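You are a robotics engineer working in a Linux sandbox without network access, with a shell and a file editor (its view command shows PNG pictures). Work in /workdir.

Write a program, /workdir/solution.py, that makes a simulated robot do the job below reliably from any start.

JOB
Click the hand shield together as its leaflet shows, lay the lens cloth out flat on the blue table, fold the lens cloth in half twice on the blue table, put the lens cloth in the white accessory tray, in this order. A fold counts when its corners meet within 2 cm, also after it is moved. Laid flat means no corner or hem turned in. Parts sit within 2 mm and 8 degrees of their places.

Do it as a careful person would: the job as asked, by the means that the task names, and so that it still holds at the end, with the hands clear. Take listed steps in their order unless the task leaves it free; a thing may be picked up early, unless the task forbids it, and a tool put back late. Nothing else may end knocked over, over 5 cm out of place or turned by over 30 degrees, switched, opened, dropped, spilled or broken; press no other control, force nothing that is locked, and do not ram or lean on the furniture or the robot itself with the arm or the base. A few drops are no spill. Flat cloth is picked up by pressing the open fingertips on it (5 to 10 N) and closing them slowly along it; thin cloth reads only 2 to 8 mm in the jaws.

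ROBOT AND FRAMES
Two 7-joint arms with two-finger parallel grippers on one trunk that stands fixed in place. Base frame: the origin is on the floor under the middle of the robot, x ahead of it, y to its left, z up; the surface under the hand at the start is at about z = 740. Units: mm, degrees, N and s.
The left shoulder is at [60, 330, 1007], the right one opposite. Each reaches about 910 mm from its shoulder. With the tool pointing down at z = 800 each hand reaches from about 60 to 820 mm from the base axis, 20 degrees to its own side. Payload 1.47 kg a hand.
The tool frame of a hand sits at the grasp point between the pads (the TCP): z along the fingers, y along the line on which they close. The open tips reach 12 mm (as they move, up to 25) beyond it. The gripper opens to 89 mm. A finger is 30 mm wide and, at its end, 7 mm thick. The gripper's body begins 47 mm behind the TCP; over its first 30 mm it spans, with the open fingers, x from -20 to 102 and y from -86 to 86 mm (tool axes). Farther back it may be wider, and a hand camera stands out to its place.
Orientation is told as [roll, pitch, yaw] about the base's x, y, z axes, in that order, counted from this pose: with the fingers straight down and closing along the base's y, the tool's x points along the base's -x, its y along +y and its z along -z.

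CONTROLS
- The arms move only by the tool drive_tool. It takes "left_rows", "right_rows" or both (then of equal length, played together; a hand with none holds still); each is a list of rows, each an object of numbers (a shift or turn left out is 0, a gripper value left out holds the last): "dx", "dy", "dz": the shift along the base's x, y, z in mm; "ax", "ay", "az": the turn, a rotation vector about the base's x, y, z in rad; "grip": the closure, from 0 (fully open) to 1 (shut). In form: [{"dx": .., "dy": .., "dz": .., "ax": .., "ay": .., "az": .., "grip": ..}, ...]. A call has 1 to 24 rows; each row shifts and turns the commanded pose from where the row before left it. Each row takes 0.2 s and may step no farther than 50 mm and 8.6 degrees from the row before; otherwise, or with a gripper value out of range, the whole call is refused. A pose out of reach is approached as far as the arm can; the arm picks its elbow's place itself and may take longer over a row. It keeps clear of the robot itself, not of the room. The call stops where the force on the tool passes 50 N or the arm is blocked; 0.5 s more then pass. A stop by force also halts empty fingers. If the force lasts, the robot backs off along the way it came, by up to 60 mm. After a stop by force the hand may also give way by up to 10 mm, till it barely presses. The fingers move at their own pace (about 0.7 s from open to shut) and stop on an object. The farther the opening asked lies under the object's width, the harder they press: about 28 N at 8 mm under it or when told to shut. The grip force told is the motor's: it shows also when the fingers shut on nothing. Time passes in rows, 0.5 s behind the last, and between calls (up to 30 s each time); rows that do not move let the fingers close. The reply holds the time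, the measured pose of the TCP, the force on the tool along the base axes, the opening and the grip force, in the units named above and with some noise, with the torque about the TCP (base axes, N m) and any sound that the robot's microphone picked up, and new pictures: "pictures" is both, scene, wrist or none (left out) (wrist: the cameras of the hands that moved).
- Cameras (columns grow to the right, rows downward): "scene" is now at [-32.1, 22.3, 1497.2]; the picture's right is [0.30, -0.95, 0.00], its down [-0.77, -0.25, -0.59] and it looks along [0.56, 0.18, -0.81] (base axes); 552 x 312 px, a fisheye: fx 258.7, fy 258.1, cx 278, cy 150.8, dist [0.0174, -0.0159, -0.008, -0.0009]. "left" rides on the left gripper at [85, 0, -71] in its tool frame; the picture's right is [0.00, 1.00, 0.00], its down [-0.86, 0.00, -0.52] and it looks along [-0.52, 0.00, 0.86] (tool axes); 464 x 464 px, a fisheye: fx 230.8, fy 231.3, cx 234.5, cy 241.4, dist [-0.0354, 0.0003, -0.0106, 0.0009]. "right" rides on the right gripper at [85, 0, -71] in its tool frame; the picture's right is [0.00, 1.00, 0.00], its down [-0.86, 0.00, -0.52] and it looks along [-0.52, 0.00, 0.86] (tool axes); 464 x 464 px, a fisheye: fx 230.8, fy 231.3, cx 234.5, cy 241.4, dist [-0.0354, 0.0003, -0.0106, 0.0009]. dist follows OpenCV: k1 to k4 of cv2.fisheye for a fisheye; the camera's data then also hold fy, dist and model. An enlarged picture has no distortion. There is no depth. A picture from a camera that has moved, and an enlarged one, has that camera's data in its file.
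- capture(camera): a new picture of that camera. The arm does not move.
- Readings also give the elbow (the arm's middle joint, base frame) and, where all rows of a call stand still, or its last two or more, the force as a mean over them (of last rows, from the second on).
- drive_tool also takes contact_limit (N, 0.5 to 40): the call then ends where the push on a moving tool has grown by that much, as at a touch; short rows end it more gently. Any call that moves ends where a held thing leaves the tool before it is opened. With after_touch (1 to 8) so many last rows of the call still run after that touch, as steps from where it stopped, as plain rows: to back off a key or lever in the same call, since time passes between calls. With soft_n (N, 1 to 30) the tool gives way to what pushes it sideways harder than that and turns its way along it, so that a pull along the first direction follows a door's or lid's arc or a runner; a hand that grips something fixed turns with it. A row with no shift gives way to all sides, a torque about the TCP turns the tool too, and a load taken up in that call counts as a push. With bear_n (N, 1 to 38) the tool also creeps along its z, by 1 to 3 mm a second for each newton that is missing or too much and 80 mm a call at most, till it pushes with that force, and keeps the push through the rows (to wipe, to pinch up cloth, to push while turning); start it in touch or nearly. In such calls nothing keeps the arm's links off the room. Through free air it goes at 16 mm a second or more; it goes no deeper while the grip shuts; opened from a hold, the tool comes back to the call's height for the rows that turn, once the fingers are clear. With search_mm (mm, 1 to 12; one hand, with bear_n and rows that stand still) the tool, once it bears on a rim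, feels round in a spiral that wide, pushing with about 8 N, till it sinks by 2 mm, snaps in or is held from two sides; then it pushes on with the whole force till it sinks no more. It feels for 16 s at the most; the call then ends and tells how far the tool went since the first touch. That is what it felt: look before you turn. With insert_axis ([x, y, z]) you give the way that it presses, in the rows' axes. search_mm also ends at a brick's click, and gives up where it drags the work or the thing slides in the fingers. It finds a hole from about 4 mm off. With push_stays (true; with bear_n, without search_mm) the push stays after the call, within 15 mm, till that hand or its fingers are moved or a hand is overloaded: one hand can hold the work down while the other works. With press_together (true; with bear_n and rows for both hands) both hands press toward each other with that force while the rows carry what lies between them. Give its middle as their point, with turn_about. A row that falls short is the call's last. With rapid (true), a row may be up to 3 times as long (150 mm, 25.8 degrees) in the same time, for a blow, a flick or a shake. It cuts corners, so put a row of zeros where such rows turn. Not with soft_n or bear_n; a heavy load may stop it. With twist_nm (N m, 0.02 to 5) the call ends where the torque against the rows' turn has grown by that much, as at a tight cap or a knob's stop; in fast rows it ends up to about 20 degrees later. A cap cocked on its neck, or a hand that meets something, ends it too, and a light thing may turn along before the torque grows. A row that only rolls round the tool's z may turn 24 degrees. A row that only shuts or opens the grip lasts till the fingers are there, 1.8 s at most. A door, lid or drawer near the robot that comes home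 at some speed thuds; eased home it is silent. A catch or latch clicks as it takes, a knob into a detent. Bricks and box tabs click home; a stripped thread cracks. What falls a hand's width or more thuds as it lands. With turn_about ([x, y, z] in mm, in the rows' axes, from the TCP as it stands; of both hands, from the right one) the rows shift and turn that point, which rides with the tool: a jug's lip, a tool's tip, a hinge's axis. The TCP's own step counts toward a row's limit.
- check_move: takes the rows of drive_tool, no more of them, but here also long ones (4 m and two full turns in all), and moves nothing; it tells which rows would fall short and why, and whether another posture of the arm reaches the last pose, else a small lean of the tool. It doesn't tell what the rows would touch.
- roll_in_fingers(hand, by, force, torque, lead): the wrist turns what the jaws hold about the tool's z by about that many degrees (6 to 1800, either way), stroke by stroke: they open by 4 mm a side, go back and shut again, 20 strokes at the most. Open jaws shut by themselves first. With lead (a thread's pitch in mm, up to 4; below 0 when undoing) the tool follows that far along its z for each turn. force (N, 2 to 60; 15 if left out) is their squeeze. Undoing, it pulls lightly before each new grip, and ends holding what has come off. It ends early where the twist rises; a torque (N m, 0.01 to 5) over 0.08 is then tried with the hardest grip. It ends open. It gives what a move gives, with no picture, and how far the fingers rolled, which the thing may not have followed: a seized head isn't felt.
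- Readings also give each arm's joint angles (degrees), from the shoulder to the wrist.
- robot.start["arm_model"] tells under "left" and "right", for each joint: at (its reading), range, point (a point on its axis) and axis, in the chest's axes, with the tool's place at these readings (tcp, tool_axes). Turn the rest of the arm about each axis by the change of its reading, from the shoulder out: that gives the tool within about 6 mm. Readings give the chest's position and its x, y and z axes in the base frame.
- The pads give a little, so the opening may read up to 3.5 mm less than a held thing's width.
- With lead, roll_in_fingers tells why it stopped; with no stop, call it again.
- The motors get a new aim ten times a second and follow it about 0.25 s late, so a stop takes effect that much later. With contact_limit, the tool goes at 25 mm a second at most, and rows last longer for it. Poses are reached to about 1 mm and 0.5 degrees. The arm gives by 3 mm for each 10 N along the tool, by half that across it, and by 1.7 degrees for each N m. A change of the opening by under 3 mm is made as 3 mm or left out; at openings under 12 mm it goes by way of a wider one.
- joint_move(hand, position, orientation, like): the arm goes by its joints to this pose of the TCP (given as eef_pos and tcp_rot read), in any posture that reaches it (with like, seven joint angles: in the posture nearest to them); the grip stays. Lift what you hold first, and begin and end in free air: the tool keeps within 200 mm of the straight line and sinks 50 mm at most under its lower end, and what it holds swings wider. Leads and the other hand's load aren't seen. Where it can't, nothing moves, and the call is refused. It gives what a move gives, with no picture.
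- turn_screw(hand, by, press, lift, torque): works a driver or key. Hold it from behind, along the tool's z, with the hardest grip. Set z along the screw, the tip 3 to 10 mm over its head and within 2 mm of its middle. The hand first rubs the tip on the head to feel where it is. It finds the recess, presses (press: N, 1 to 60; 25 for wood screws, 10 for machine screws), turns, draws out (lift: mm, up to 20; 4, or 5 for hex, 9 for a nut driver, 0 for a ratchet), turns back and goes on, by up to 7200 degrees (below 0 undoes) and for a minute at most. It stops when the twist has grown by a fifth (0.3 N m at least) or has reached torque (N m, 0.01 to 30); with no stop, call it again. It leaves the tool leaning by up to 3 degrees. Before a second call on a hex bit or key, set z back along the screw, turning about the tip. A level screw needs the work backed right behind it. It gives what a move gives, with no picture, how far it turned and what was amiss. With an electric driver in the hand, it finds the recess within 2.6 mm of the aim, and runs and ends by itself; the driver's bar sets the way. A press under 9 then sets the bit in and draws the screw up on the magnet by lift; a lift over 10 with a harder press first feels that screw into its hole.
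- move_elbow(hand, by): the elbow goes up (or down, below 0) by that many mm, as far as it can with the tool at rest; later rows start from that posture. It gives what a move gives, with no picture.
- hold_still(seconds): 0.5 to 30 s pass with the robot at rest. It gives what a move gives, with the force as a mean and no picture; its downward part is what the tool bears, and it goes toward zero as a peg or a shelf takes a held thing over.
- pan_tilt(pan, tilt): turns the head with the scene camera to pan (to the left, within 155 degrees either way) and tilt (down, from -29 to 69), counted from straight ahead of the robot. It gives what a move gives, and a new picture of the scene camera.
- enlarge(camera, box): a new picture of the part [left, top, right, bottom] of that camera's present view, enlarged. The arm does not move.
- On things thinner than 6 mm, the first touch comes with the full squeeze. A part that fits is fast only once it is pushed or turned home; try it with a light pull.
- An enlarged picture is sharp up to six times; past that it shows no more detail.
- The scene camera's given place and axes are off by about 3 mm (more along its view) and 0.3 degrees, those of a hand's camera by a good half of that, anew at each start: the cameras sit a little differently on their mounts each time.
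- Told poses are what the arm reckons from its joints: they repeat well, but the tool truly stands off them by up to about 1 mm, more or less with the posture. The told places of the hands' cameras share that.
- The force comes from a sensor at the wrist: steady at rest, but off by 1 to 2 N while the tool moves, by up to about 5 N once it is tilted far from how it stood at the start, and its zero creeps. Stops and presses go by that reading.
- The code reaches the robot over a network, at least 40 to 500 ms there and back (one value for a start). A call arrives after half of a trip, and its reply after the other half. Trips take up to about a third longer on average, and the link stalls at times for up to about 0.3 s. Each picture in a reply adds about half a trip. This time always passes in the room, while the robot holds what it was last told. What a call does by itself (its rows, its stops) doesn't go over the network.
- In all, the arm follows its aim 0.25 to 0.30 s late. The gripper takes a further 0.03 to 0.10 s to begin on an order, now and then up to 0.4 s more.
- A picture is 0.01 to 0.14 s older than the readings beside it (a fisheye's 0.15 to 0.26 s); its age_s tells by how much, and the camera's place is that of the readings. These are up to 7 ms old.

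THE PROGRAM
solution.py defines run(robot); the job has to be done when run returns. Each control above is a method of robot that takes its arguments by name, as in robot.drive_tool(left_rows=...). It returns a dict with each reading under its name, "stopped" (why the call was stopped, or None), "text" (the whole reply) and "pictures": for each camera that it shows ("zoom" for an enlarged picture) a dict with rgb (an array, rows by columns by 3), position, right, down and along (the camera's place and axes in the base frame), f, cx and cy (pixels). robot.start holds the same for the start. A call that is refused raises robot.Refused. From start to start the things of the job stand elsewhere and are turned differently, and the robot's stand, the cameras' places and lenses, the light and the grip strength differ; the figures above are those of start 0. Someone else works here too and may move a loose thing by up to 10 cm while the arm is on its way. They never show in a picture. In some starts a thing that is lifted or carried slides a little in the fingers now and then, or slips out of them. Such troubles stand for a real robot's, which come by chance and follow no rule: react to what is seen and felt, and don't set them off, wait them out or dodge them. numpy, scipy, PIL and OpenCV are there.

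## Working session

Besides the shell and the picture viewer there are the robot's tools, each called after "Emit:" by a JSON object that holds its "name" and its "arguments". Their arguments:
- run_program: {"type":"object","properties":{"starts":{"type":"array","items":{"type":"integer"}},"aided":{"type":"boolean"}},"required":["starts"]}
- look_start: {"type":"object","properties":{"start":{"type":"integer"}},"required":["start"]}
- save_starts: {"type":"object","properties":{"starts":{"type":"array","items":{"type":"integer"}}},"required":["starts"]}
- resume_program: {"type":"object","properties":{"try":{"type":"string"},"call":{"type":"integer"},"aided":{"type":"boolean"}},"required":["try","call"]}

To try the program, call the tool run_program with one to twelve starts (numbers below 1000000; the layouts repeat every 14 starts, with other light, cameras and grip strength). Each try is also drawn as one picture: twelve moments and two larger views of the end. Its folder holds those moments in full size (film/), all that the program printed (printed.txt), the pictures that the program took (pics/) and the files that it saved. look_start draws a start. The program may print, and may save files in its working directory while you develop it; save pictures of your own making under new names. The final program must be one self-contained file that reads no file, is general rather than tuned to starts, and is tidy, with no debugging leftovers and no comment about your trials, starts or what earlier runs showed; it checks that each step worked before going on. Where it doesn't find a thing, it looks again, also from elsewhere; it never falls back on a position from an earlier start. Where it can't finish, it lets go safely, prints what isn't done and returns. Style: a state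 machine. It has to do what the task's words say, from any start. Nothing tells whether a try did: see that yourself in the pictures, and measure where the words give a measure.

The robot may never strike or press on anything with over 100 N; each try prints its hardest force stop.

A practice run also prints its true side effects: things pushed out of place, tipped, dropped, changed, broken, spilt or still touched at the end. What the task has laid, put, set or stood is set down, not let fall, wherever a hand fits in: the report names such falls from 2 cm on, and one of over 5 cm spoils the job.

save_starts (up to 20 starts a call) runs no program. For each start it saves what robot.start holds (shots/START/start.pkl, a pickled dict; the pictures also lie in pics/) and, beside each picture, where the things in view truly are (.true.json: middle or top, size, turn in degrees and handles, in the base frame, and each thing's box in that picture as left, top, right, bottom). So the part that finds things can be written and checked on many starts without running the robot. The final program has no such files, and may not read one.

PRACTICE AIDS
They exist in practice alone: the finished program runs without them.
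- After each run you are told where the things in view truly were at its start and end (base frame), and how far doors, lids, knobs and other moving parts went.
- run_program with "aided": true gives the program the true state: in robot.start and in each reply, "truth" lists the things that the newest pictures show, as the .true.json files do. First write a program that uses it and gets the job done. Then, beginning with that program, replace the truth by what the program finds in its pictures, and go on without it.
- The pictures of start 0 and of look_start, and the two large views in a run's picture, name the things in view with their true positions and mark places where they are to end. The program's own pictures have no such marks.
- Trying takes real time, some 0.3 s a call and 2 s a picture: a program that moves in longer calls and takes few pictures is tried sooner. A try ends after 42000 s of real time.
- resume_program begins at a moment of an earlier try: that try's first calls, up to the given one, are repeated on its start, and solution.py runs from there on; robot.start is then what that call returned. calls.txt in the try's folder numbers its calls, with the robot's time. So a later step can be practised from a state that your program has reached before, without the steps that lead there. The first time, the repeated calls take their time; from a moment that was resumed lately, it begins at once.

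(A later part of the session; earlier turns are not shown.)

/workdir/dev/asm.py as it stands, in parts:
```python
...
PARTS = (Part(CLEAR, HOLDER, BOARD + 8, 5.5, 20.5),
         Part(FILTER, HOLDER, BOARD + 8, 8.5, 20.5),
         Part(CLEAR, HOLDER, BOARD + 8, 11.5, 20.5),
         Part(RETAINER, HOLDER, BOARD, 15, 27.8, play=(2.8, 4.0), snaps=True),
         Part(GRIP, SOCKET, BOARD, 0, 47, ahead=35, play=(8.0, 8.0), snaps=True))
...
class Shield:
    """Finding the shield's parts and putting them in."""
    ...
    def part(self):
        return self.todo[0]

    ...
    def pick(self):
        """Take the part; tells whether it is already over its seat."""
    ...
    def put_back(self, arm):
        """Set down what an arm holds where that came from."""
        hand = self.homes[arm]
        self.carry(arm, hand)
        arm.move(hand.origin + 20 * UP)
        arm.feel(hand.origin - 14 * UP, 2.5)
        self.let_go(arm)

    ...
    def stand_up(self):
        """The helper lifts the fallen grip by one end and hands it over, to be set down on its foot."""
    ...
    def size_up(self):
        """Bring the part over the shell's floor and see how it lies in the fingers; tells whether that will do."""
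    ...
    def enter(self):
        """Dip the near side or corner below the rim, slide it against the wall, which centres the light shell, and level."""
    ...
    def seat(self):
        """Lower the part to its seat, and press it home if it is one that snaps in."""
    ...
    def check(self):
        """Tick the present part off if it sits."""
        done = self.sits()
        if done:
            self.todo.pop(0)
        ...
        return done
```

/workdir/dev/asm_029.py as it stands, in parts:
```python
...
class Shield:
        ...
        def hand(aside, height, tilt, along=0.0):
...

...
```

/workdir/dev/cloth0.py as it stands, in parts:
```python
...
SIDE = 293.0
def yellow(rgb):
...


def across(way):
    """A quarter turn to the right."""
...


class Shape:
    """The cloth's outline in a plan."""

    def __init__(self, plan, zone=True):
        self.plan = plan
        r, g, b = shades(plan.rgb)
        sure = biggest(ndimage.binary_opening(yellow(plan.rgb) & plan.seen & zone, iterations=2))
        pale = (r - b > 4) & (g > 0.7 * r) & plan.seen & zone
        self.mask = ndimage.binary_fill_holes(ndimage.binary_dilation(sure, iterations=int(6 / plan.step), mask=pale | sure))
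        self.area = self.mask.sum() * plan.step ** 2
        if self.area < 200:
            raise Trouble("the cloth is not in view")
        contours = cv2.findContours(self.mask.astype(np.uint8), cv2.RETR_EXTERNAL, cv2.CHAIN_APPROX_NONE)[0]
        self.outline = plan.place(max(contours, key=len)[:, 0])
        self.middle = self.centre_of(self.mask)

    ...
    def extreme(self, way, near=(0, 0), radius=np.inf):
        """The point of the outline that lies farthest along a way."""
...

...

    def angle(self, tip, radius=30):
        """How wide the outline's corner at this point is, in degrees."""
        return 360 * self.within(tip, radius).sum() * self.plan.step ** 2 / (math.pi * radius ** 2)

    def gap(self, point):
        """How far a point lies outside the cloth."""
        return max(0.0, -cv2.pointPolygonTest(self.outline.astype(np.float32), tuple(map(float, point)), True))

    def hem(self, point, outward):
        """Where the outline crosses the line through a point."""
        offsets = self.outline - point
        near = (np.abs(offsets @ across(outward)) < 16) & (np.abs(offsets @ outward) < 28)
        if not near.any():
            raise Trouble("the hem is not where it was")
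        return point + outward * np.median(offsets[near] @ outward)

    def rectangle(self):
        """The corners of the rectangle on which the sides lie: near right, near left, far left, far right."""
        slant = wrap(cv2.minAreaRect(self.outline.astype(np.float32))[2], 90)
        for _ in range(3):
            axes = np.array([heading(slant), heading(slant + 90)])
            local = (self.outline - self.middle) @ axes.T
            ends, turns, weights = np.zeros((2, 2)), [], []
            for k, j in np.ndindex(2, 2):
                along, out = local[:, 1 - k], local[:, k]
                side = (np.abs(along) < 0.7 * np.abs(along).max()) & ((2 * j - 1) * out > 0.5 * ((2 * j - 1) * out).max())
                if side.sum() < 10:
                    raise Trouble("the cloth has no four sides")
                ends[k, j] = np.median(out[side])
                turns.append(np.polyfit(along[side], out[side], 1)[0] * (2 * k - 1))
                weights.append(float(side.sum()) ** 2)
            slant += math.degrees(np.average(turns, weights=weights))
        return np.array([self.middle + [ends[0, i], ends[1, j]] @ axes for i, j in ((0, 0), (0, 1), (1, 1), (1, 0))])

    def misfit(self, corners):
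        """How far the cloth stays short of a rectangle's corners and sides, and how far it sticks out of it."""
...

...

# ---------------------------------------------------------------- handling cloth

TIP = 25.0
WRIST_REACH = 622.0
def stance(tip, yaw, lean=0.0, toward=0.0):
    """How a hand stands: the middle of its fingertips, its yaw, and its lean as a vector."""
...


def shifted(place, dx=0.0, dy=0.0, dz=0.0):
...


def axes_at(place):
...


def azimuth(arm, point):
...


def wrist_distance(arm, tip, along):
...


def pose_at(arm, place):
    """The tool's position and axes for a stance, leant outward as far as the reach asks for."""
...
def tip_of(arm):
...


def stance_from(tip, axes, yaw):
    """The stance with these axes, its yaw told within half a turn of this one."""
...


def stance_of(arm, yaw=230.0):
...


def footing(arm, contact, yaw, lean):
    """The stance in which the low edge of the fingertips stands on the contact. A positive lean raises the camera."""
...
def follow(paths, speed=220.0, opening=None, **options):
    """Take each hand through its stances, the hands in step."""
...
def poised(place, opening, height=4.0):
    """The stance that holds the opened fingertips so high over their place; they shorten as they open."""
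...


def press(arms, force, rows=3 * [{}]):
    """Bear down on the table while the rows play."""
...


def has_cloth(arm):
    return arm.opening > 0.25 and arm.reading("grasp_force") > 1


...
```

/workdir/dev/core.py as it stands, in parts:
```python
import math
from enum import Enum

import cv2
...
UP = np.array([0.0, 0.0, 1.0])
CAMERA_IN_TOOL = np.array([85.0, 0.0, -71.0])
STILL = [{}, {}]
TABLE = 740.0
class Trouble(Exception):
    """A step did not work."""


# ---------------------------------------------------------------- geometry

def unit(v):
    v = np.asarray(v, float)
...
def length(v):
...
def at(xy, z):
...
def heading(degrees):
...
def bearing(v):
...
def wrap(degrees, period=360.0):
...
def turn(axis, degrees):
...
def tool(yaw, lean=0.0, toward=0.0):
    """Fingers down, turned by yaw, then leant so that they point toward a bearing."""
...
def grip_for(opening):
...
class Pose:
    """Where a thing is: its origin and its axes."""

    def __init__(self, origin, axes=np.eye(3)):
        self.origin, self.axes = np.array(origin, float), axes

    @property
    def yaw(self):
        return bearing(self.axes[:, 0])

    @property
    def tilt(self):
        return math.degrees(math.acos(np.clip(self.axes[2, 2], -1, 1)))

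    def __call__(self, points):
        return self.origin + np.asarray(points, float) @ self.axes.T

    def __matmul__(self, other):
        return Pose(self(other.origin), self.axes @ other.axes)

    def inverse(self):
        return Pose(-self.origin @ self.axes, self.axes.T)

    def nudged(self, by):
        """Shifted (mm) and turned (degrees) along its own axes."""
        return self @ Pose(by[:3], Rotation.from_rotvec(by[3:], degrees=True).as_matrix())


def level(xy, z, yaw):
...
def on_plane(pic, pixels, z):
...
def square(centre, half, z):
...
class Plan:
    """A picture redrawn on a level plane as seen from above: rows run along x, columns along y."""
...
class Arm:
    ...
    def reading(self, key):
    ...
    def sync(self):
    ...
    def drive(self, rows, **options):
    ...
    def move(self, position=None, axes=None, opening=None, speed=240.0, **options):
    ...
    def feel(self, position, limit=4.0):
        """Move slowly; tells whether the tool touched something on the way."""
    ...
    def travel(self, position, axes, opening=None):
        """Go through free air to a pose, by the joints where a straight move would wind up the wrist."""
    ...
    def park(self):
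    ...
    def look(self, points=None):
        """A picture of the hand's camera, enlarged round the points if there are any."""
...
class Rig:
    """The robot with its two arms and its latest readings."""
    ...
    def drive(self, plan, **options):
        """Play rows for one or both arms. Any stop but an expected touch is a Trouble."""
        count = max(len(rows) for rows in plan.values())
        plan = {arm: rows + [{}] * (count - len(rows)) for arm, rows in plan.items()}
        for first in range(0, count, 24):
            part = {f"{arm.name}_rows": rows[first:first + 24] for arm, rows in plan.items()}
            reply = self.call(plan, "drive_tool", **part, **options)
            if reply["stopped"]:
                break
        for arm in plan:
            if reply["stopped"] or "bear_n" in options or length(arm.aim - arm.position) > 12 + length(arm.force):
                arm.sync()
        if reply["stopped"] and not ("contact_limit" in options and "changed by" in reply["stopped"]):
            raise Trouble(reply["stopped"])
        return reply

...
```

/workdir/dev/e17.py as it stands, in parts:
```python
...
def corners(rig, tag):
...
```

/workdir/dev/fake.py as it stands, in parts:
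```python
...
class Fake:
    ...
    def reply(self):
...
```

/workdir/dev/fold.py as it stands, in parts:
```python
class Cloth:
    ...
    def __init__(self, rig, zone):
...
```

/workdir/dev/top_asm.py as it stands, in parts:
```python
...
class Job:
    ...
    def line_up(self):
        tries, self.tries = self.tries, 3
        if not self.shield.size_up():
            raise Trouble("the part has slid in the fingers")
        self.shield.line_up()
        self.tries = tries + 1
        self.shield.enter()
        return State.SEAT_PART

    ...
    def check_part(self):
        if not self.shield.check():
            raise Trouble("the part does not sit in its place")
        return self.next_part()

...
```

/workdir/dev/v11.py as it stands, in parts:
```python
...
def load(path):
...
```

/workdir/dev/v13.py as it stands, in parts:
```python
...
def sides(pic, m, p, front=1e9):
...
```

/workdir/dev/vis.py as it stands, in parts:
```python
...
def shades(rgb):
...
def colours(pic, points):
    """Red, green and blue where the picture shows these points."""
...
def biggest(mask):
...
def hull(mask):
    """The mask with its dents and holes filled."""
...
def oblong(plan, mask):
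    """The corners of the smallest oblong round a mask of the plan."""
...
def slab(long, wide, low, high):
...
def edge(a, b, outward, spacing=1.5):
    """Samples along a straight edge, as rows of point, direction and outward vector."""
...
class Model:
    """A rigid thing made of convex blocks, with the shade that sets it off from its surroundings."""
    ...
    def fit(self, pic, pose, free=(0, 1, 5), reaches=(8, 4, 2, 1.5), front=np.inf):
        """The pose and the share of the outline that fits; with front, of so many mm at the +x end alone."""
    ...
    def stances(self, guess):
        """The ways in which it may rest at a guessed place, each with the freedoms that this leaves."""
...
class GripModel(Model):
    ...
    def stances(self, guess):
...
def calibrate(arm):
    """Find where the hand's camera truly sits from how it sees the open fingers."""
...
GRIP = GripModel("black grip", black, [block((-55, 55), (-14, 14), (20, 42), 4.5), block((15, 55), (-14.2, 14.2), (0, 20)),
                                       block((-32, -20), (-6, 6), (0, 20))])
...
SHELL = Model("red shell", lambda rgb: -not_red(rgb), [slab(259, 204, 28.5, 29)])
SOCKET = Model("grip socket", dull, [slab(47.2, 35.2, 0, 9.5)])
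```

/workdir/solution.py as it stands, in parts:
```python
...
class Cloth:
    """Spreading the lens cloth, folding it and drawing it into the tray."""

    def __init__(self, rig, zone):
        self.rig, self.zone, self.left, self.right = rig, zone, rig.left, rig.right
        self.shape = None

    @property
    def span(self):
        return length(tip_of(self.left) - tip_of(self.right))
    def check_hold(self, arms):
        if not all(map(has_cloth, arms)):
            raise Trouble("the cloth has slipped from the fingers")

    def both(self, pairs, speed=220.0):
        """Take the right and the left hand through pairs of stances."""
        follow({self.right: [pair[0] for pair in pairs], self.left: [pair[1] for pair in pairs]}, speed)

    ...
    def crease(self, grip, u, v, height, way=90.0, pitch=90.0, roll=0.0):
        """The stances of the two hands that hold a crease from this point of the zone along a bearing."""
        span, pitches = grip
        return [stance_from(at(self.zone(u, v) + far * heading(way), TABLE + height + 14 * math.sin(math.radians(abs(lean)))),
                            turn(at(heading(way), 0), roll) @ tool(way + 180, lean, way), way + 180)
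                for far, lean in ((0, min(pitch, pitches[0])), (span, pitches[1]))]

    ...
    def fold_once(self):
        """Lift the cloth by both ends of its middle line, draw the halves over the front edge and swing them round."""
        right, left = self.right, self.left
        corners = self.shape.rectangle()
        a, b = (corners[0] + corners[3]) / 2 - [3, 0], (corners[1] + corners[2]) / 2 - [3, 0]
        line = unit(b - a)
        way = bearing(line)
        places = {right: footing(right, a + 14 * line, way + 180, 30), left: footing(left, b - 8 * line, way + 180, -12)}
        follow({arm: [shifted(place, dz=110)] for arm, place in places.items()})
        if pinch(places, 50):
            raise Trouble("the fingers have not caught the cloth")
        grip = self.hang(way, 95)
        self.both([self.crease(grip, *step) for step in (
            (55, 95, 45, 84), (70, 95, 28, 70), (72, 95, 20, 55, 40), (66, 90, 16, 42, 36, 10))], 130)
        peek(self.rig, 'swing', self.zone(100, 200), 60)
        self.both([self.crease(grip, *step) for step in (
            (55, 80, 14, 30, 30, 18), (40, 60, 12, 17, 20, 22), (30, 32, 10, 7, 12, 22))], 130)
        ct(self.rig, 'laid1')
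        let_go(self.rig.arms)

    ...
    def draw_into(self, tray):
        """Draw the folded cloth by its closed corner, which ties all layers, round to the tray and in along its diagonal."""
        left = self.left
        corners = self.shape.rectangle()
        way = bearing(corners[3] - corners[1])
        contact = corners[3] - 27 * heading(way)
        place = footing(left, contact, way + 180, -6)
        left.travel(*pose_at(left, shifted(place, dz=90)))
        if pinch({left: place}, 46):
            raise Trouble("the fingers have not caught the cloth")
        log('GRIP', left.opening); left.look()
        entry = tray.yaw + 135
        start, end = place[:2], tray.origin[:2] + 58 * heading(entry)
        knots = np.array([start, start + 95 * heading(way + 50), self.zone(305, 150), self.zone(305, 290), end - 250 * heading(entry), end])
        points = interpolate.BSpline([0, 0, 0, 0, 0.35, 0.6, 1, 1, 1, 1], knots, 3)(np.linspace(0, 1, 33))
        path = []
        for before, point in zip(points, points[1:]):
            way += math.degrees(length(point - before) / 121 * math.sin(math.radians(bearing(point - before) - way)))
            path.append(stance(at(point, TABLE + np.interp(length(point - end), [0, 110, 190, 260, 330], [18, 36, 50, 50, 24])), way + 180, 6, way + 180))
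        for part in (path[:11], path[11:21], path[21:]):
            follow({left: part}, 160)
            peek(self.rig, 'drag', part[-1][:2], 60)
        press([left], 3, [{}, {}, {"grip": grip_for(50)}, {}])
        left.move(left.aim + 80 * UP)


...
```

```bash
cd /workdir/dev; cp cloth0.py cloth0_037.py; cp fold.py fold_037.py; cp core.py core_037.py
python3 - <<'EOF'
import re
s = open('core.py').read()
s = s.replace('''    """A step did not work."""
''', '''    """A step did not work."""


class Slip(Trouble):
    """What a hand held has left it."""
''')
s = s.replace('''            raise Trouble(reply["stopped"])
''', '''            raise (Slip if "left the tool" in reply["stopped"] else Trouble)(reply["stopped"])
''')
open('core.py', 'w').write(s)

s = open('cloth0.py').read()
s = s.replace('''    def __init__(self, plan, zone=True):
        self.plan = plan
        r, g, b = shades(plan.rgb)
        sure = biggest(ndimage.binary_opening(yellow(plan.rgb) & plan.seen & zone, iterations=2))
        pale = (r - b > 4) & (g > 0.7 * r) & plan.seen & zone
        self.mask = ndimage.binary_fill_holes(ndimage.binary_dilation(sure, iterations=int(6 / plan.step), mask=pale | sure))
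''', '''    def __init__(self, plan, allowed=True, glare=6.0):
        self.plan = plan
        r, g, b = shades(plan.rgb)
        sure = biggest(ndimage.binary_opening(yellow(plan.rgb) & plan.seen & allowed, iterations=2))
        pale = (((r - b > 4) & (g > 0.7 * r)) | (np.minimum(r, g) > 248)) & plan.seen & allowed
        self.mask = ndimage.binary_fill_holes(ndimage.binary_dilation(sure, iterations=int(glare / plan.step), mask=pale | sure))
''')
a = s.index('    def angle(self'); b = s.index('    def gap(self')
s = s[:a] + s[b:]
a = s.index('    def hem(self'); b = s.index('    def rectangle(self')
s = s[:a] + s[b:]
s = s.replace('''# ---------------------------------------------------------------- handling cloth
''', '''def measures(corners):
    """A rectangle's depth, width and slant."""
    return length(corners[3] - corners[0]), length(corners[1] - corners[0]), bearing(corners[3] - corners[0])


def hems(pic, point, outward):
    """Where the outer hem of two layers passes a point, and how far inside it the upper hem shows as a bright line."""
    outs, asides = np.arange(-40, 20, 0.2), np.arange(-16, 17.0)
    spots = at(point, TABLE + 1.5) + outs[:, None, None] * at(outward, 0) + asides[:, None] * at(across(outward), 0)
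    r, _, b = (shade.reshape(spots.shape[:2]) for shade in colours(pic, spots.reshape(-1, 3)))
    fall = -ndimage.gaussian_filter1d(r - b, 2, axis=0, order=1)
    if np.median(fall.max(0)) < 3:
        raise Trouble("the hem is not where it was")
    slope, outer = np.polyfit(asides, ndimage.median_filter(outs[fall.argmax(0)], 7), 1)
    ridges = ndimage.gaussian_filter1d(b, 1, axis=0) - ndimage.gaussian_filter1d(b, 4, axis=0)
    insets, slopes = np.arange(2, 20, 0.2), slope + np.arange(-0.2, 0.2, 0.01)
    rows = (outer - insets[:, None, None] + slopes[:, None] * asides - outs[0]) / 0.2
    scores = np.percentile(ndimage.map_coordinates(ridges, np.broadcast_arrays(rows, asides - asides[0]), order=1), 25, axis=2).max(1)
    clear = scores.max() > 0.6 * np.percentile(np.abs(ridges[outs < outer - 3]), 85)
    return point + outer * outward, float(insets[scores.argmax()]) if clear else 0.0


# ---------------------------------------------------------------- handling cloth
''')
a = s.index('def has_cloth'); 
s = s[:a] + '''def reaches(arm, point):
    """Whether the hand can stand on a point of the table."""
    place = footing(arm, point, 180 + azimuth(arm, point), 47)
    return wrist_distance(arm, place[:3], axes_at(place)[:, 2]) <= WRIST_REACH + 3


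def has_cloth(arm):
    return 0.25 < arm.opening < 20 and arm.reading("grasp_force") > 1


def settle(places, opening):
    """Bring the opened fingertips down to just over their places."""
    follow({arm: [poised(place, opening, 28), poised(place, opening)] for arm, place in places.items()}, opening=opening)


def pinch(places, opening):
    """Press the open fingertips on the cloth, close them along it and lift a little: the hands that have got too little."""
    arms = list(places)
    settle(places, opening)
    press(arms, 8)
    with suppress(Slip):
        arms[0].rig.drive({arm: [{"grip": 1.0}, {}] for arm in arms})
        arms[0].rig.drive({arm: arm.rows(arm.aim + 12 * UP, count=2) for arm in arms})
    for arm in arms:
        arm.sync()
    return [arm for arm in arms if arm.opening < 1.2]


def rub(arm, place, opening, shift, spin=0.0):
    """Press lightly on the cloth with open fingers, and move what they stand on."""
    follow({arm: [shifted(place, dz=60)]}, opening=opening)
    settle({arm: place}, opening)
    press([arm], 3)
    press([arm], 3, arm.rows(arm.aim + at(shift, 0), turn(UP, spin) @ arm.aim_axes, speed=90 if length(shift) > 20 else 25) + STILL[:1])
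    arm.move(arm.aim + 35 * UP)


def let_go(arms, opening=26.0):
    """Open a little, draw the fingers off along themselves and rise."""
    arms[0].rig.drive({arm: arm.rows(opening=opening) + [{}] + arm.rows(arm.aim - 30 * arm.aim_axes[:, 2], speed=80)
                       + arm.rows(arm.aim + 40 * UP) for arm in arms})


def look_over(arm, point, height):
    """Hold the hand's camera high over a point."""
    for lean in (6, 12, 20, 28, 36):
        axes = tool(180, lean, 0)
        position = at(point, TABLE + height) - axes @ CAMERA_IN_TOOL + [0.7 * height * math.tan(math.radians(8 - lean)), 0, 0]
        if wrist_distance(arm, position + TIP * axes[:, 2], axes[:, 2]) <= WRIST_REACH:
            break
    arm.travel(position, axes)
    return arm.look()


'''
open('cloth0.py', 'w').write(s)
s = open('core.py').read()
s = s.replace('import math\nfrom enum', 'import math\nfrom contextlib import suppress\nfrom enum')
open('core.py', 'w').write(s)
EOF
cat core.py vis.py cloth0.py > /tmp/c0.py; cat > v22.py <<'EOF'
import sys, pickle, glob; sys.path.insert(0, '/tmp')
from c0 import *
for f in sorted(glob.glob('/workdir/runs/03[367]_start2/p_*bare*') + glob.glob('/workdir/runs/03[37]_start2/p_005*')):
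    pic, pos, axes, op, T = pickle.load(open(f, 'rb'))
    line = heading(bearing(axes[:, 0])); p = on_plane(pic, [pic['rgb'].shape[1] / 2, pic['rgb'].shape[0] / 2], 741)[:2]
    for s in (-10, 0, 10):
        try: print(f[14:], hems(pic, p + s * across(line) + 3 * line, line))
        except Trouble as e: print(f, e)
EOF
python3 v22.py
```

```text
033_start2/p_003_bare_lower_hem.pkl (array([444.14750454, 493.84189913]), 6.800000000000004)
033_start2/p_003_bare_lower_hem.pkl (array([454.07675699, 495.06159927]), 5.600000000000003)
033_start2/p_003_bare_lower_hem.pkl (array([464.01597846, 496.21538232]), 4.8000000000000025)
033_start2/p_004_bare_lower_hem.pkl (array([445.19787704, 486.79944402]), 7.400000000000005)
033_start2/p_004_bare_lower_hem.pkl (array([455.10628517, 488.1569708 ]), 6.600000000000004)
033_start2/p_004_bare_lower_hem.pkl (array([465.02375605, 489.45457296]), 5.600000000000003)
033_start2/p_005_fold_again.pkl (array([446.30465862, 486.99322588]), 7.800000000000005)
033_start2/p_005_fold_again.pkl (array([456.22031695, 488.30281296]), 6.800000000000004)
033_start2/p_005_fold_again.pkl (array([466.14141293, 489.57644527]), 5.800000000000003)
036_start2/p_003_bare_lower_hem.pkl (array([442.43503165, 474.89486829]), 0.0)
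036_start2/p_003_bare_lower_hem.pkl (array([452.26607003, 477.47488176]), 0.0)
036_start2/p_003_bare_lower_hem.pkl (array([462.10222301, 479.98842504]), 0.0)
037_start2/p_003_bare_lower_hem.pkl (array([442.82755853, 484.32226889]), 0.0)
037_start2/p_003_bare_lower_hem.pkl (array([452.68494612, 486.06699461]), 2.2)
037_start2/p_003_bare_lower_hem.pkl (array([462.53999197, 487.8297507 ]), 2.4000000000000004)
037_start2/p_004_bare_lower_hem.pkl (array([443.75885649, 477.53353164]), 0.0)
037_start2/p_004_bare_lower_hem.pkl (array([453.62561103, 479.20613582]), 0.0)
037_start2/p_004_bare_lower_hem.pkl (array([463.48690152, 480.92081089]), 2.0)
037_start2/p_005_fold_again.pkl (array([445.44804525, 477.7848327 ]), 0.0)
037_start2/p_005_fold_again.pkl (array([455.30933574, 479.49950777]), 0.0)
037_start2/p_005_fold_again.pkl (array([464.85605274, 483.63626453]), 0.0)
```

```bash
cd /workdir/dev; cat > tray.py <<'EOF'
# ---------------------------------------------------------------- the tray and the free part of the table

def unblue(rgb):
    r, _, b = shades(rgb)
    return np.minimum(r - b, 0)


def blue(rgb):
    r, g, b = shades(rgb)
    return (b > 1.25 * r + 4) & (b > g)


def white(rgb):
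    high, low = shades(rgb).max(0), shades(rgb).min(0)
    return (high - low < 0.17 * high) & (high > 90)


TRAY = Model("white tray", unblue, [slab(220, 220, 0, 30)])


class Zone:
    """The free part of the table: u counts from its front edge, v from the left edge of the board."""

    def __init__(self, arm, shell):
        guess = shell.mean(0)[:2] + [-234, 114]
        for offset in ((140, 170), (110, 110), (150, 240)):
            plan = Plan(look_over(arm, guess + offset, 350), guess + [130, 120], 250, TABLE, 2.0)
            free = biggest(ndimage.binary_opening((blue(plan.rgb) | yellow(plan.rgb)) & plan.seen, iterations=2))
            if free.sum() * plan.step ** 2 > 70000:
                front = np.median(plan.x[free.argmax(0), 0][free.sum(0) > 100])
                beside = free.any(1) & (np.abs(plan.x[:, 0] - front - 200) < 140)
                edge_y = np.percentile(plan.y[0, free.argmax(1)][beside], 60)
                self.origin = np.array([front, max(edge_y, shell[:, 1].max() + 6)]) - plan.step / 2
                if length(self.origin - guess) < 130:
                    return
        raise Trouble("the free part of the table is not in sight")

    def __call__(self, u, v, height=None):
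        return self.origin + [u, v] if height is None else at(self.origin + [u, v], TABLE + height)


class Tray:
    """The tray stands close to the cloth, so it is slid aside by its rim while the cloth is spread."""

    def __init__(self, rig, zone):
        self.arm, self.zone = rig.left, zone
        self.home = self.pose = None
        self.aside = level(zone(130, 512), TABLE, 0)

    def find(self):
        """Measure where the tray stands, and give the picture."""
        guess = self.zone(190, 440) if self.pose is None else self.pose.origin[:2]
        for offset in ((0, -40), (-40, 40), (20, -130)):
            pic = look_over(self.arm, guess + offset, 330)
            plan = Plan(pic, self.zone(230, 450), (228, 260), TABLE + 22, 2.0)
            off_leaflet = (plan.x < self.zone(375, 0)[0]) | (plan.y > self.zone(0, 330)[1])
            mask = biggest(ndimage.binary_opening(white(plan.rgb) & plan.seen & off_leaflet))
            if hull(mask).sum() * plan.step ** 2 > 30000:
                corners = oblong(plan, mask)
                rough = level(corners.mean(0), TABLE, wrap(bearing(corners[1] - corners[0]), 90))
                pose, share = TRAY.fit(pic, rough, reaches=(14, 7, 4, 3))
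                if share > 0.6:
                    self.pose = pose
                    return pic
        raise Trouble("the tray is not in sight")

    def stands_at(self, goal):
        return length(self.pose.origin - goal.origin) < 12 and abs(wrap(self.pose.yaw - goal.yaw, 90)) < 7

    def slide_to(self, goal):
        """Take the tray by its right rim and slide it until it is seen to stand at the goal."""
        arm = self.arm
        for _ in range(4):
            self.find()
            if self.stands_at(goal):
                self.home = self.home or self.pose
                return
            grasp, release = (Pose(pose([0, -107.5, 38]), tool(pose.yaw + 180)) for pose in (self.pose, goal))
            arm.travel(grasp.origin + 90 * UP, grasp.axes, 36)
            arm.move(grasp.origin + 32 * UP)
            if not arm.feel(grasp.origin, 6.0):
                arm.move(opening=0)
            if 1.5 < arm.opening < 15:
                self.home = self.home or self.pose
                arm.move(release.origin, release.axes, speed=120)
                self.pose = goal
            arm.drive(arm.rows(opening=30) + arm.rows(arm.aim + 85 * UP))
        raise Trouble("the tray does not slide to its place")

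    def distance(self, points):
        """How far points lie outside the tray's rim, or inside it if below zero."""
        return np.abs((points - self.pose.origin[:2]) @ self.pose.axes[:2, :2]).max(-1) - TRAY.size[0] / 2


EOF
cat > cloth.py <<'EOF'
# ---------------------------------------------------------------- the lens cloth

class Cloth:
    """Spreading the lens cloth, folding it and drawing it into the tray."""

    def __init__(self, rig, zone, tray):
        self.rig, self.zone, self.tray, self.left, self.right = rig, zone, tray, rig.left, rig.right
        self.outward = azimuth(self.right, zone(60, 60))
        self.shape = self.corners = None

    # ---- looking

    def clear_right(self):
        """Take the right hand out of the picture and out of the left arm's way."""
        now, zone = stance_of(self.right), self.zone
        if now[1] > zone(0, -200)[1] or now[2] < TABLE + 200:
            follow({self.right: [shifted(now, dy=-25, dz=max(0, TABLE + 115 - now[2])),
                                 stance(zone(10, -150, 150), now[3], 15, 90), stance(zone(10, -230, 250), 225)]})

    def survey(self):
        """Find the cloth's outline from high up, and the rectangle that it fills, if there is one."""
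        for u, v in ((170, 195), (130, 420), (120, 60)):
            plan = Plan(look_over(self.left, self.zone(u, v), 350), self.zone(u, v), 235, TABLE + 2)
            with suppress(Trouble):
                self.shape = Shape(plan, (plan.y > self.zone(0, -25)[1]) & (plan.x > self.zone(-25, 0)[0]))
                if self.shape.area > 5000:
                    break
        else:
            raise Trouble("the cloth is not in sight")
        self.corners = None
        with suppress(Trouble):
            corners = self.shape.rectangle()
            if abs(self.shape.area / np.prod(measures(corners)[:2]) - 1) < 0.13:
                self.corners = corners

    def see(self, arm, point, half):
        """The cloth round a point, as this hand's camera shows it from nearby."""
        arm.drive(STILL[:1])
        close = half < 80
        plan = Plan(arm.look(square(point, half, TABLE) if close else None), point, half + 10, TABLE + 2, 0.5 if close else 1.0)
        return Shape(plan, plan.y > self.zone(0, 3)[1], 20 if close else 6)

    def fills(self, depths, widths, slack):
        """Whether the cloth fills a rectangle with sides in these ranges."""
        if self.corners is None:
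            return False
        depth, width, _ = measures(self.corners)
        return depths[0] <= depth <= depths[1] and widths[0] <= width <= widths[1] and max(self.shape.misfit(self.corners)) <= slack

    @property
    def overhangs(self):
        return self.shape.outline[:, 0].min() < self.zone(2, 0)[0]

    @property
    def spread_out(self):
        return self.shape.area > 0.55 * SIDE ** 2 and self.fills((170, 320), (225, 320), 50)

    @property
    def flat(self):
        return self.fills((282, 305), (282, 305), 9) and not self.overhangs

    @property
    def halved(self):
        return self.fills((283, 315), (135, 168), 18)

    @property
    def quartered(self):
        return self.fills((135, 172), (135, 172), 22)

    @property
    def side_turned_in(self):
        return not self.fills((225, 320), (282, 305), 14)

    @property
    def placed(self):
        """Whether the spread cloth lies where both hands can work on it."""
        corners = self.corners
        grasp = (corners[0] + corners[3]) / 2 + [0, 14] if self.flat else corners[0] + 16
        return (not self.overhangs and reaches(self.right, grasp) and abs(measures(corners)[2]) < 18
                and (corners > self.zone(0, 12)).all() and (corners < self.zone(350, 385)).all())

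    @property
    def stowed(self):
        pic = self.tray.find()
        self.shape = Shape(Plan(pic, self.tray.pose.origin, 200, TABLE + 8), glare=2)
        self.corners = self.shape.rectangle()
        return self.quartered and self.tray.distance(self.shape.outline).max() < 0

    # ---- holding

    @property
    def span(self):
        return length(tip_of(self.left) - tip_of(self.right))

    def check_hold(self, arms):
        if not all(map(has_cloth, arms)):
            raise Slip("the cloth has slipped from the fingers")

    def both(self, pairs, speed=220.0):
        """Take the right and the left hand through pairs of stances."""
        follow({self.right: [pair[0] for pair in pairs], self.left: [pair[1] for pair in pairs]}, speed)

    def lifted(self, by):
        return [shifted(stance_of(arm), dz=by) for arm in (self.right, self.left)]

    def foothold(self, arm, shape, target, opening, yaw, lean):
        """The stance for a pinch near a target, with the fingers clear of the front edge, the board and the tray."""
        places = np.dstack([shape.plan.x, shape.plan.y])
        room = (places > self.zone(4, 12) + (opening / 2 + 8) * np.abs(heading(yaw + 90))).all(2)
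        room &= np.abs(self.tray.distance(places)) > opening / 2 + 18
        return footing(arm, shape.foothold(target, opening, yaw, lean, room), yaw, lean)

    def take_corners(self, goals):
        """Pinch corners after a closer look. Goals tell for each hand the corner, the way into the cloth, its yaw and its lean."""
        for opening in (45, 50, 56):
            follow({arm: [shifted(footing(arm, tip + 25 * inward, yaw, lean), dz=95)] for arm, (tip, inward, yaw, lean) in goals.items()},
                   opening=opening)
            places = {}
            for arm, (tip, inward, yaw, lean) in goals.items():
                shape = self.see(arm, tip + 15 * inward, 60)
                tip = shape.extreme(-inward, tip, 40)
                places[arm], goals[arm] = self.foothold(arm, shape, tip, opening, yaw, lean), (tip, shape.inward(tip), yaw, lean)
            goals = {arm: goals[arm] for arm in pinch(places, opening)}
            if not goals:
                return
        raise Trouble("the fingers have not caught the corner")

    def corner(self, way):
        """The outline's corner toward a bearing, and the way into the cloth from there."""
        tip = self.shape.extreme(heading(way))
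        return tip, self.shape.inward(tip)

    def set_down(self):
        """Bring what the hands hold over the table, let go of it and take the right hand away."""
        held = {arm: stance_of(arm) for arm in self.rig.arms if has_cloth(arm)}
        if held:
            ahead = max(0, self.zone(270, 0)[0] - max(place[0] for place in held.values()))
            follow({arm: [shifted(place, dz=max(0, TABLE + 70 - place[2])), shifted(place, ahead, dz=TABLE + 60 - place[2]),
                          shifted(place, ahead, dz=TABLE + 28 - place[2])] for arm, place in held.items()}, 170)
        low = [arm for arm in self.rig.arms if tip_of(arm)[2] < TABLE + 80]
        if low:
            let_go(low, 45)
        self.clear_right()

    # ---- spreading

    def pair(self, u, v, height, span, lean, yaws=(0, 180)):
        """The stances of the two hands with a hem between them along the front edge."""
        return (stance(self.zone(u, v, height), 180 + self.outward + yaws[0], lean, self.outward),
                stance(self.zone(u, v + span, height), yaws[1]))

    def stretch(self):
        """Move the left hand away from the right until the hem between them is taut."""
        left = self.left
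        self.check_hold(self.rig.arms)
        taut = left.move(left.aim + [0, max(262 - self.span, 1), 0], speed=60, contact_limit=3.0)["stopped"]
        return self.span - (6 if taut else 0)

    def comb(self, taut=True, yaws=(0, 180), far=290):
        """Hang the cloth beyond the front edge and draw it over that edge, which opens what is turned in."""
        span = np.clip(self.span - 8, 175, 255)
        self.both([self.pair(20, 55, 290, span, 42, yaws), self.pair(-48, 55, 285, span, 45, yaws)])
        span = self.stretch() if taut else span
        self.both([self.pair(*step, span, lean, yaws) for *step, lean in ((-48, 50, 100, 42), (0, 45, 58, 30), (far - 30, 40, 50, 25),
                                                                         (far, 40, 36, 25))], 170)
        self.check_hold(self.rig.arms)
        return span

    def trail(self, way):
        """Lift the cloth by a point toward this bearing and draw it over the front edge, so that a corner comes last."""
        left, zone, tip = self.left, self.zone, self.shape.extreme(heading(way))
        if self.shape.area > 0.3 * SIDE ** 2:  # held at a corner, it would hang with two corners together
            tip = self.shape.extreme(heading(way - 75), tip, 85)
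        place = self.foothold(left, self.shape, tip, 44, 180, 8)
        follow({left: [shifted(place, dz=110)]}, opening=44)
        if pinch({left: place}, 44):
            raise Trouble("the fingers have not caught the cloth")
        follow({left: [shifted(place, dz=220)] + [stance(zone(*step), 180) for step in (
            (0, 70, 400), (-60, 30, 380), (-60, 25, 140), (0, 25, 60), (195, 90, 60))]})
        self.check_hold([left])

    def take_tail(self):
        """Draw the trailing cloth on until its last corner lies on the table, and take that with the right hand."""
        left, right, zone = self.left, self.right, self.zone
        follow({right: [stance(zone(*step), 180 + self.outward, 35, self.outward) for step in ((-10, -100, 150), (0, 15, 115))]}, opening=45)
        for _ in range(7):
            shape = self.see(right, zone(80, 95), 120)
            tip = shape.outline[np.argmax(np.linalg.norm(shape.outline - tip_of(left)[:2], axis=1))]
            short = shape.outline[:, 0].min() < zone(14, 0)[0]
            if not short and tip[1] > zone(0, 30)[1]:
                break
            step = at(28 * heading(25 if short else 70), 36 if short else 0)
            follow({left: [shifted(stance_of(left), *step)]}, 120)
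        self.check_hold([left])
        if length(at(tip, TABLE) - tip_of(left)) < 215 or not reaches(right, tip + 18 * shape.inward(tip)):
            raise Trouble("no corner trails within reach")
        self.take_corners({right: (tip, shape.inward(tip), 180 + self.outward, 25)})

    def take_next_corner(self):
        """Comb the cloth out, and change the left hand over to the corner that then trails."""
        self.both([self.lifted(50)])
        self.comb(taut=False)
        let_go([self.left], 45)
        self.survey()
        tip, inward = self.corner(-165)
        if length(tip - tip_of(self.right)[:2]) < 190:
            raise Trouble("the cloth is still doubled")
        self.take_corners({self.left: (tip, inward, 180 + np.clip(bearing(inward), -60, 45), 12)})

    def spread(self):
        """Comb the cloth out from two neighbouring corners and leave it on the table."""
        self.both([self.lifted(50)])
        self.comb()
        self.set_down()

    def lay_back(self):
        """Lift the cloth by its near corners, lay it toward the robot and let them hang over the front edge."""
        slant, yaws = measures(self.corners)[2], (0, 135)
        self.take_corners({self.right: (*self.corner(slant - 135), 180 + self.outward, 20), self.left: (*self.corner(slant + 135), 135, 12)})
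        span = self.span - 4
        self.both([self.lifted(40)])
        if self.combing:
            span = self.comb(yaws=yaws, far=240)
            self.both([self.pair(250, 48, 315, span, 25, yaws)])
        else:
            self.both([self.pair(150, 48, 220, span, 25, yaws), self.pair(235, 48, 315, span, 25, yaws)])
            span = self.stretch()
        self.both([self.pair(275, 48, 315, span, 25, yaws)])
        self.both([self.pair(*step, span, lean, yaws) for *step, lean in ((220, 48, 280, 25), (0, 52, 58, 33), (-48, 52, 14, 38))], 150)
        self.rig.drive({arm: arm.rows(opening=45) + STILL[:1] + arm.rows(arm.aim + [-8, 0, 90]) for arm in self.rig.arms})
        self.clear_right()

    def turn_round(self):
        """Lift the cloth by its right side and comb it out from there, which turns it by a quarter."""
        slant = measures(self.corners)[2]
        self.take_corners({self.right: (*self.corner(slant - 135), 170 + self.outward, 20), self.left: (*self.corner(slant - 45), 135, 12)})
        span = self.span - 12
        right = stance(self.zone(30, 50, 250), 190 + self.outward, 40, self.outward)
        self.both([self.lifted(120), (right, stance(right[:3] + at(span * heading(45), 0), 180))])
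        self.comb(yaws=(15, 225), far=285)
        self.set_down()

    def slide(self):
        """Slide the spread cloth to the middle of the zone, drawing it on the line that also turns it straight."""
        depth, width, slant = measures(self.corners)
        axes, centre = np.array([heading(slant), heading(slant + 90)]), self.corners.mean(0)
        hidden = max(0, SIDE - depth) if self.overhangs else 0
        shift = self.zone(22 + depth / 2 + hidden, 36 + width / 2) - centre
        moment = -math.radians(slant) * (0.38 * SIDE) ** 2
        if length(shift) < abs(moment) / 190:
            shift = abs(moment) / 190 * unit(shift + [10, 0])
        line = centre + np.clip(moment / length(shift), -95, 95) * across(unit(shift)) + np.arange(200.0)[:, None] * unit(shift)
        beyond = np.maximum(np.abs((line - centre) @ axes.T) - [depth / 2 - 28, width / 2 - 50], 0).sum(1)
        contact = line[np.flatnonzero(beyond <= beyond.min())[-1]]
        contact = np.maximum(contact, self.zone(22, 60))
        rub(self.left, stance(at(contact, TABLE), 180 + slant), 70, shift + math.radians(slant) * across(contact - centre), -slant)

    # ---- folding

    def crease(self, grip, u, v, height, way=90.0, pitch=90.0, roll=0.0):
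        """The stances of the two hands that hold a crease from this point of the zone along a bearing."""
        span, pitches = grip
        return [stance_from(at(self.zone(u, v) + far * heading(way), TABLE + height + 14 * math.sin(math.radians(abs(lean)))),
                            turn(at(heading(way), 0), roll) @ tool(way + 180, lean, way), way + 180)
                for far, lean in ((0, min(pitch, pitches[0])), (span, pitches[1]))]

    def hang(self, way, v):
        """Lift the crease and draw the two halves over the front edge. Tells the hands' distance and their leans."""
        held = self.lifted(0)
        grip = length(held[1][:2] - held[0][:2]), [place[4:] @ heading(way) for place in held]
        self.both([self.lifted(135), self.crease(grip, 60, v, 160), self.crease(grip, -48, v, 155)], 140)
        self.check_hold(self.rig.arms)
        self.both([self.crease(grip, -48, v, 85), self.crease(grip, 15, v, 68)], 110)
        return grip

    def middle_line(self):
        """The middles of the cloth's right and left sides."""
        return (self.corners[0] + self.corners[3]) / 2, (self.corners[1] + self.corners[2]) / 2

    def fold_once(self):
        """Lift the cloth by both ends of its middle line, lay the halves on each other and swing them round to the board."""
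        right, left = self.right, self.left
        a, b = self.middle_line()
        line, way = unit(b - a), bearing(b - a)
        early = -5 * across(line)  # the near half comes on top and gains on the other as it is laid
        places = {right: footing(right, a + early + 14 * line, way + 180, 30), left: footing(left, b + early - 8 * line, way + 180, -12)}
        follow({arm: [shifted(place, dz=110)] for arm, place in places.items()})
        if pinch(places, 50):
            raise Trouble("the fingers have not caught the cloth")
        grip = self.hang(way, 95)
        self.both([self.crease(grip, *step) for step in (
            (55, 95, 45, 84), (70, 95, 28, 70), (72, 95, 20, 55, 40), (68, 90, 16, 42, 36, 10),
            (60, 80, 14, 30, 30, 18), (50, 60, 12, 17, 20, 22), (42, 34, 10, 7, 12, 22))], 130)
        let_go(self.rig.arms)
        self.clear_right()

    def bare_lower_hem(self, hem, line):
        """The fingers catch only what they stand on: nudge the upper layer until a few mm of the lower one show."""
        left, yaw = self.left, bearing(line) + 180
        for nudges in range(4):
            follow({left: [shifted(footing(left, hem, yaw, 3), dz=30)]}, opening=50)
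            left.drive(STILL[:1])
            hem, bare = hems(left.look(square(hem, 30, TABLE)), hem, line)
            if 4 <= bare <= 11 or nudges == 3:
                return hem
            rub(left, footing(left, hem - (max(bare, 3) + 7) * line, yaw, -12), 50, (bare - 7) * line)

    def fold_again(self):
        """The same with the strip, which is laid straight ahead."""
        right, left = self.right, self.left
        a, b = self.middle_line()
        line, way = unit(b - a), bearing(b - a)
        place = footing(right, a + max(28, self.zone(0, 60)[1] - a[1]) * line, way + 180, 47)
        follow({right: [shifted(place, dz=110)], left: [shifted(footing(left, b, way + 180, 3), dz=130)]}, opening=50)
        hem = self.bare_lower_hem(b, line)
        if pinch({right: place, left: footing(left, hem - 4 * line, way + 180, -12)}, 48):
            raise Trouble("the fingers have not caught the cloth")
        grip = self.hang(way, 55)
        self.both([self.crease(grip, 130, 55, 26), self.crease(grip, 178, 55, 11)], 110)
        let_go(self.rig.arms)
        self.clear_right()

    def stow(self):
        """Draw the folded cloth by its closed corner, which ties all layers, round to the tray and in along its diagonal."""
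        left, zone, tray = self.left, self.zone, self.tray.pose
        way = bearing(self.corners[3] - self.corners[1])
        place = footing(left, self.corners[3] - 27 * heading(way), way + 180, -6)
        left.travel(*pose_at(left, shifted(place, dz=90)))
        if pinch({left: place}, 46):
            raise Trouble("the fingers have not caught the cloth")
        entry = heading(tray.yaw + 135)
        start, end = place[:2], tray.origin[:2] + 58 * entry
        knots = np.array([start, start + 95 * heading(way + 50), zone(305, 150), zone(305, 290), end - 250 * entry, end])
        points = interpolate.BSpline([0, 0, 0, 0, 0.35, 0.6, 1, 1, 1, 1], knots, 3)(np.linspace(0, 1, 33))
        path = []
        for before, point in zip(points, points[1:]):
            way += math.degrees(length(point - before) / 121 * math.sin(math.radians(bearing(point - before) - way)))
            height = np.interp(length(point - end), [0, 110, 190, 260, 330], [18, 36, 50, 50, 24])
            path.append(stance(at(point, TABLE + height), way + 180, 6, way + 180))
        follow({left: path}, 160)
        self.check_hold([left])
        press([left], 3, [{}, {}, {"grip": grip_for(50)}, {}])
        left.move(left.aim + 80 * UP)


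EOF
cat > top.py <<'EOF'
# ---------------------------------------------------------------- the job

SHIELD_STATES = "PREPARE SURVEY_BOARD FIND_PART STAND_GRIP_UP PICK_PART LINE_UP SEAT_PART CHECK_PART CLEAR_HANDS".split()
CLOTH_STATES = "JUDGE_CLOTH SPREAD_CLOTH LAY_BACK TURN_CLOTH SLIDE_CLOTH FOLD_ONCE FOLD_AGAIN STOW_CLOTH FREE_CLOTH".split()
State = Enum("State", SHIELD_STATES + ["MAKE_ROOM"] + CLOTH_STATES + ["RETURN_TRAY", "WITHDRAW", "DONE"])
CLOTH_STEPS = ("lay the lens cloth out flat", "fold it in half", "fold it in half again", "put it in the tray")
PATIENCE = 2600.0


class Job:
    """The state machine. Each state is the method of its name, which gives the next state or raises a Trouble."""

    def __init__(self, robot):
        self.rig = Rig(robot)
        self.shield = self.tray = self.cloth = None
        self.troubles = Counter()
        self.tries = self.rounds = self.slides = self.cloth_steps = 0
        self.passes = []

    def run(self):
        state = State.PREPARE
        while state is not State.DONE:
            try:
                state = getattr(self, state.name.lower())()
            except (Trouble, self.rig.robot.Refused) as trouble:
                print(f"{state.name}: {trouble}")
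                self.troubles[state] += 1
                state = self.recover(state)
        undone = self.undone()
        print("Not done: " + "; ".join(undone) if undone else "The job is done.")

    def recover(self, state):
        """The state that follows a trouble."""
        if state.name in SHIELD_STATES:
            if self.troubles.total() > 14:
                return State.WITHDRAW
            if state is State.PREPARE:
                return state
            again = state in (State.LINE_UP, State.SEAT_PART) and self.shield.holding and not self.rig.snapped
            return State.LINE_UP if again and self.tries < 3 else State.CLEAR_HANDS
        if state.name in CLOTH_STATES:
            lost = max(self.troubles[State.JUDGE_CLOTH], self.troubles[State.FREE_CLOTH]) > 5
            return State.RETURN_TRAY if lost else State.FREE_CLOTH
        if self.troubles[state] < 3:
            return state
        return {State.MAKE_ROOM: State.RETURN_TRAY, State.RETURN_TRAY: State.WITHDRAW, State.WITHDRAW: State.DONE}[state]

    def undone(self):
        steps = [f"put in the {part.model.name}" for part in (self.shield.todo if self.shield else PARTS)]
        steps += CLOTH_STEPS[self.cloth_steps:]
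        if self.tray and self.tray.home and not self.tray.stands_at(self.tray.home):
            steps.append("put the tray back")
        return steps

    # ---- the hand shield

    def prepare(self):
        for arm in self.rig.arms:
            calibrate(arm)
        self.shield = Shield(self.rig)
        self.shield.helper.park()
        return State.SURVEY_BOARD

    def survey_board(self):
        if self.troubles.total() >= 9:
            return State.WITHDRAW
        self.shield.survey()
        self.shield.check()
        return self.next_part()

    def next_part(self):
        return State.FIND_PART if self.shield.todo else State.MAKE_ROOM

    def find_part(self):
        self.shield.find()
        return State.STAND_GRIP_UP if self.shield.part.model is GRIP and self.shield.found.tilt > 45 else State.PICK_PART

    def stand_grip_up(self):
        self.shield.stand_up()
        return State.SURVEY_BOARD

    def pick_part(self):
        self.tries = 0
        return State.SEAT_PART if self.shield.pick() else State.LINE_UP

    def line_up(self):
        tries, self.tries = self.tries, 3
        if not self.shield.size_up():
            raise Trouble("the part has slid in the fingers")
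        self.shield.line_up()
        self.tries = tries + 1
        self.shield.enter()
        return State.SEAT_PART

    def seat_part(self):
        self.shield.seat()
        return State.CHECK_PART

    def check_part(self):
        if not self.shield.check():
            raise Trouble("the part does not sit in its place")
        return self.next_part()

    def clear_hands(self):
        shield = self.shield
        for arm in (shield.arm, shield.helper):
            if arm.loaded and not self.rig.snapped and not (arm is shield.arm and shield.helper.loaded):
                shield.put_back(arm)
            elif arm.position[2] < 1000:
                shield.let_go(arm)
            if arm is shield.helper or shield.helper.loaded:
                arm.park()
        return State.SURVEY_BOARD

    # ---- the lens cloth

    def make_room(self):
        rig = self.rig
        rig.right.park()
        if self.cloth is None:
            zone = Zone(rig.left, self.shield.outline)
            self.tray = Tray(rig, zone)
            self.cloth = Cloth(rig, zone, self.tray)
        self.tray.slide_to(self.tray.aside)
        return State.JUDGE_CLOTH

    def judge_cloth(self):
        """Look at the cloth and choose what brings it nearer to lying flat."""
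        cloth, self.cloth_steps = self.cloth, 0
        if self.rig.last["t"] > PATIENCE:
            return State.RETURN_TRAY
        cloth.survey()
        if cloth.spread_out and not cloth.placed and self.slides < 4:
            return State.SLIDE_CLOTH
        self.slides = 0
        if cloth.flat:
            self.cloth_steps = 1
            return State.FOLD_ONCE
        if not cloth.spread_out or len(self.passes) >= 5:
            return State.SPREAD_CLOTH
        return State.TURN_CLOTH if cloth.side_turned_in and self.passes[-1:] == [State.LAY_BACK] else State.LAY_BACK

    def spread_cloth(self):
        self.rounds, self.passes = self.rounds + 1, []
        self.cloth.trail((225, 185, 200, 150)[self.rounds % 4])
        self.cloth.take_tail()
        self.cloth.take_next_corner()
        self.cloth.spread()
        return State.JUDGE_CLOTH

    def lay_back(self):
        self.passes.append(State.LAY_BACK)
        self.cloth.lay_back()
        return State.JUDGE_CLOTH

    def turn_cloth(self):
        self.passes.append(State.TURN_CLOTH)
        self.cloth.turn_round()
        return State.JUDGE_CLOTH

    def slide_cloth(self):
        self.slides += 1
        self.cloth.slide()
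        return State.JUDGE_CLOTH

    def fold_once(self):
        self.passes = []
        self.cloth.fold_once()
        self.cloth.survey()
        if not self.cloth.halved:
            raise Trouble("the halves do not lie on each other")
        self.cloth_steps = 2
        return State.FOLD_AGAIN

    def fold_again(self):
        self.cloth.fold_again()
        self.tray.slide_to(self.tray.aside)
        self.cloth.survey()
        if not self.cloth.quartered:
            raise Trouble("the quarters do not lie on each other")
        self.cloth_steps = 3
        return State.STOW_CLOTH

    def stow_cloth(self):
        self.cloth.stow()
        if not self.cloth.stowed:
            raise Trouble("the cloth does not lie folded in the tray")
        self.cloth_steps = 4
        return State.RETURN_TRAY

    def free_cloth(self):
        self.cloth.set_down()
        return State.JUDGE_CLOTH

    def return_tray(self):
        if self.tray and self.tray.home:
            self.tray.slide_to(self.tray.home)
        return State.WITHDRAW

    def withdraw(self):
        for arm in self.rig.arms:
            if arm.position[2] < TABLE + 120:
                arm.drive(arm.rows(opening=min(arm.opening + 12, 88)) + arm.rows(arm.aim + 90 * UP))
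            arm.park()
        return State.DONE


def run(robot):
    Job(robot).run()
EOF
python3 - <<'EOF'
s = open('core.py').read()
s = s.replace('import math\nfrom contextlib', 'import math\nfrom collections import Counter\nfrom contextlib')
open('core.py', 'w').write(s)
s = open('asm.py').read()
s = s.replace('''    @property
    def holding(self):''', '''    @property
    def outline(self):
        """The corners of the shell."""
        return self.mounts[SOCKET](SHELL.blocks[0] + [54, 0, 0])

    @property
    def holding(self):''')
if not s.endswith('\n\n\n'): s = s.rstrip('\n') + '\n\n\n'
open('asm.py', 'w').write(s)
EOF
cat > mk.sh <<'EOF'
#!/bin/bash
# mk.sh [dev files...] : whole program, then the dev hooks and drivers
cd /workdir/dev; cat core.py vis.py asm.py cloth0.py tray.py cloth.py top.py "$@" > ../solution.py; python3 -m py_compile ../solution.py; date
EOF
tail -c 200 core.py | cat -A | tail -4; tail -c 100 vis.py | cat -A | tail -4; ./mk.sh; python3 -m pyflakes ../solution.py 2>&1 | head
```

```text
        return self.robot.capture(camera=camera)["pictures"][camera]$
$
    def enlarge(self, camera, box):$
        return self.robot.enlarge(camera=camera, box=box)["pictures"]["zoom"]$
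rgb), [slab(259, 204, 28.5, 29)])$
SOCKET = Model("grip socket", dull, [slab(47.2, 35.2, 0, 9.5)])$
$
$
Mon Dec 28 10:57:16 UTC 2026
python3.13: No module named pyflakes
```

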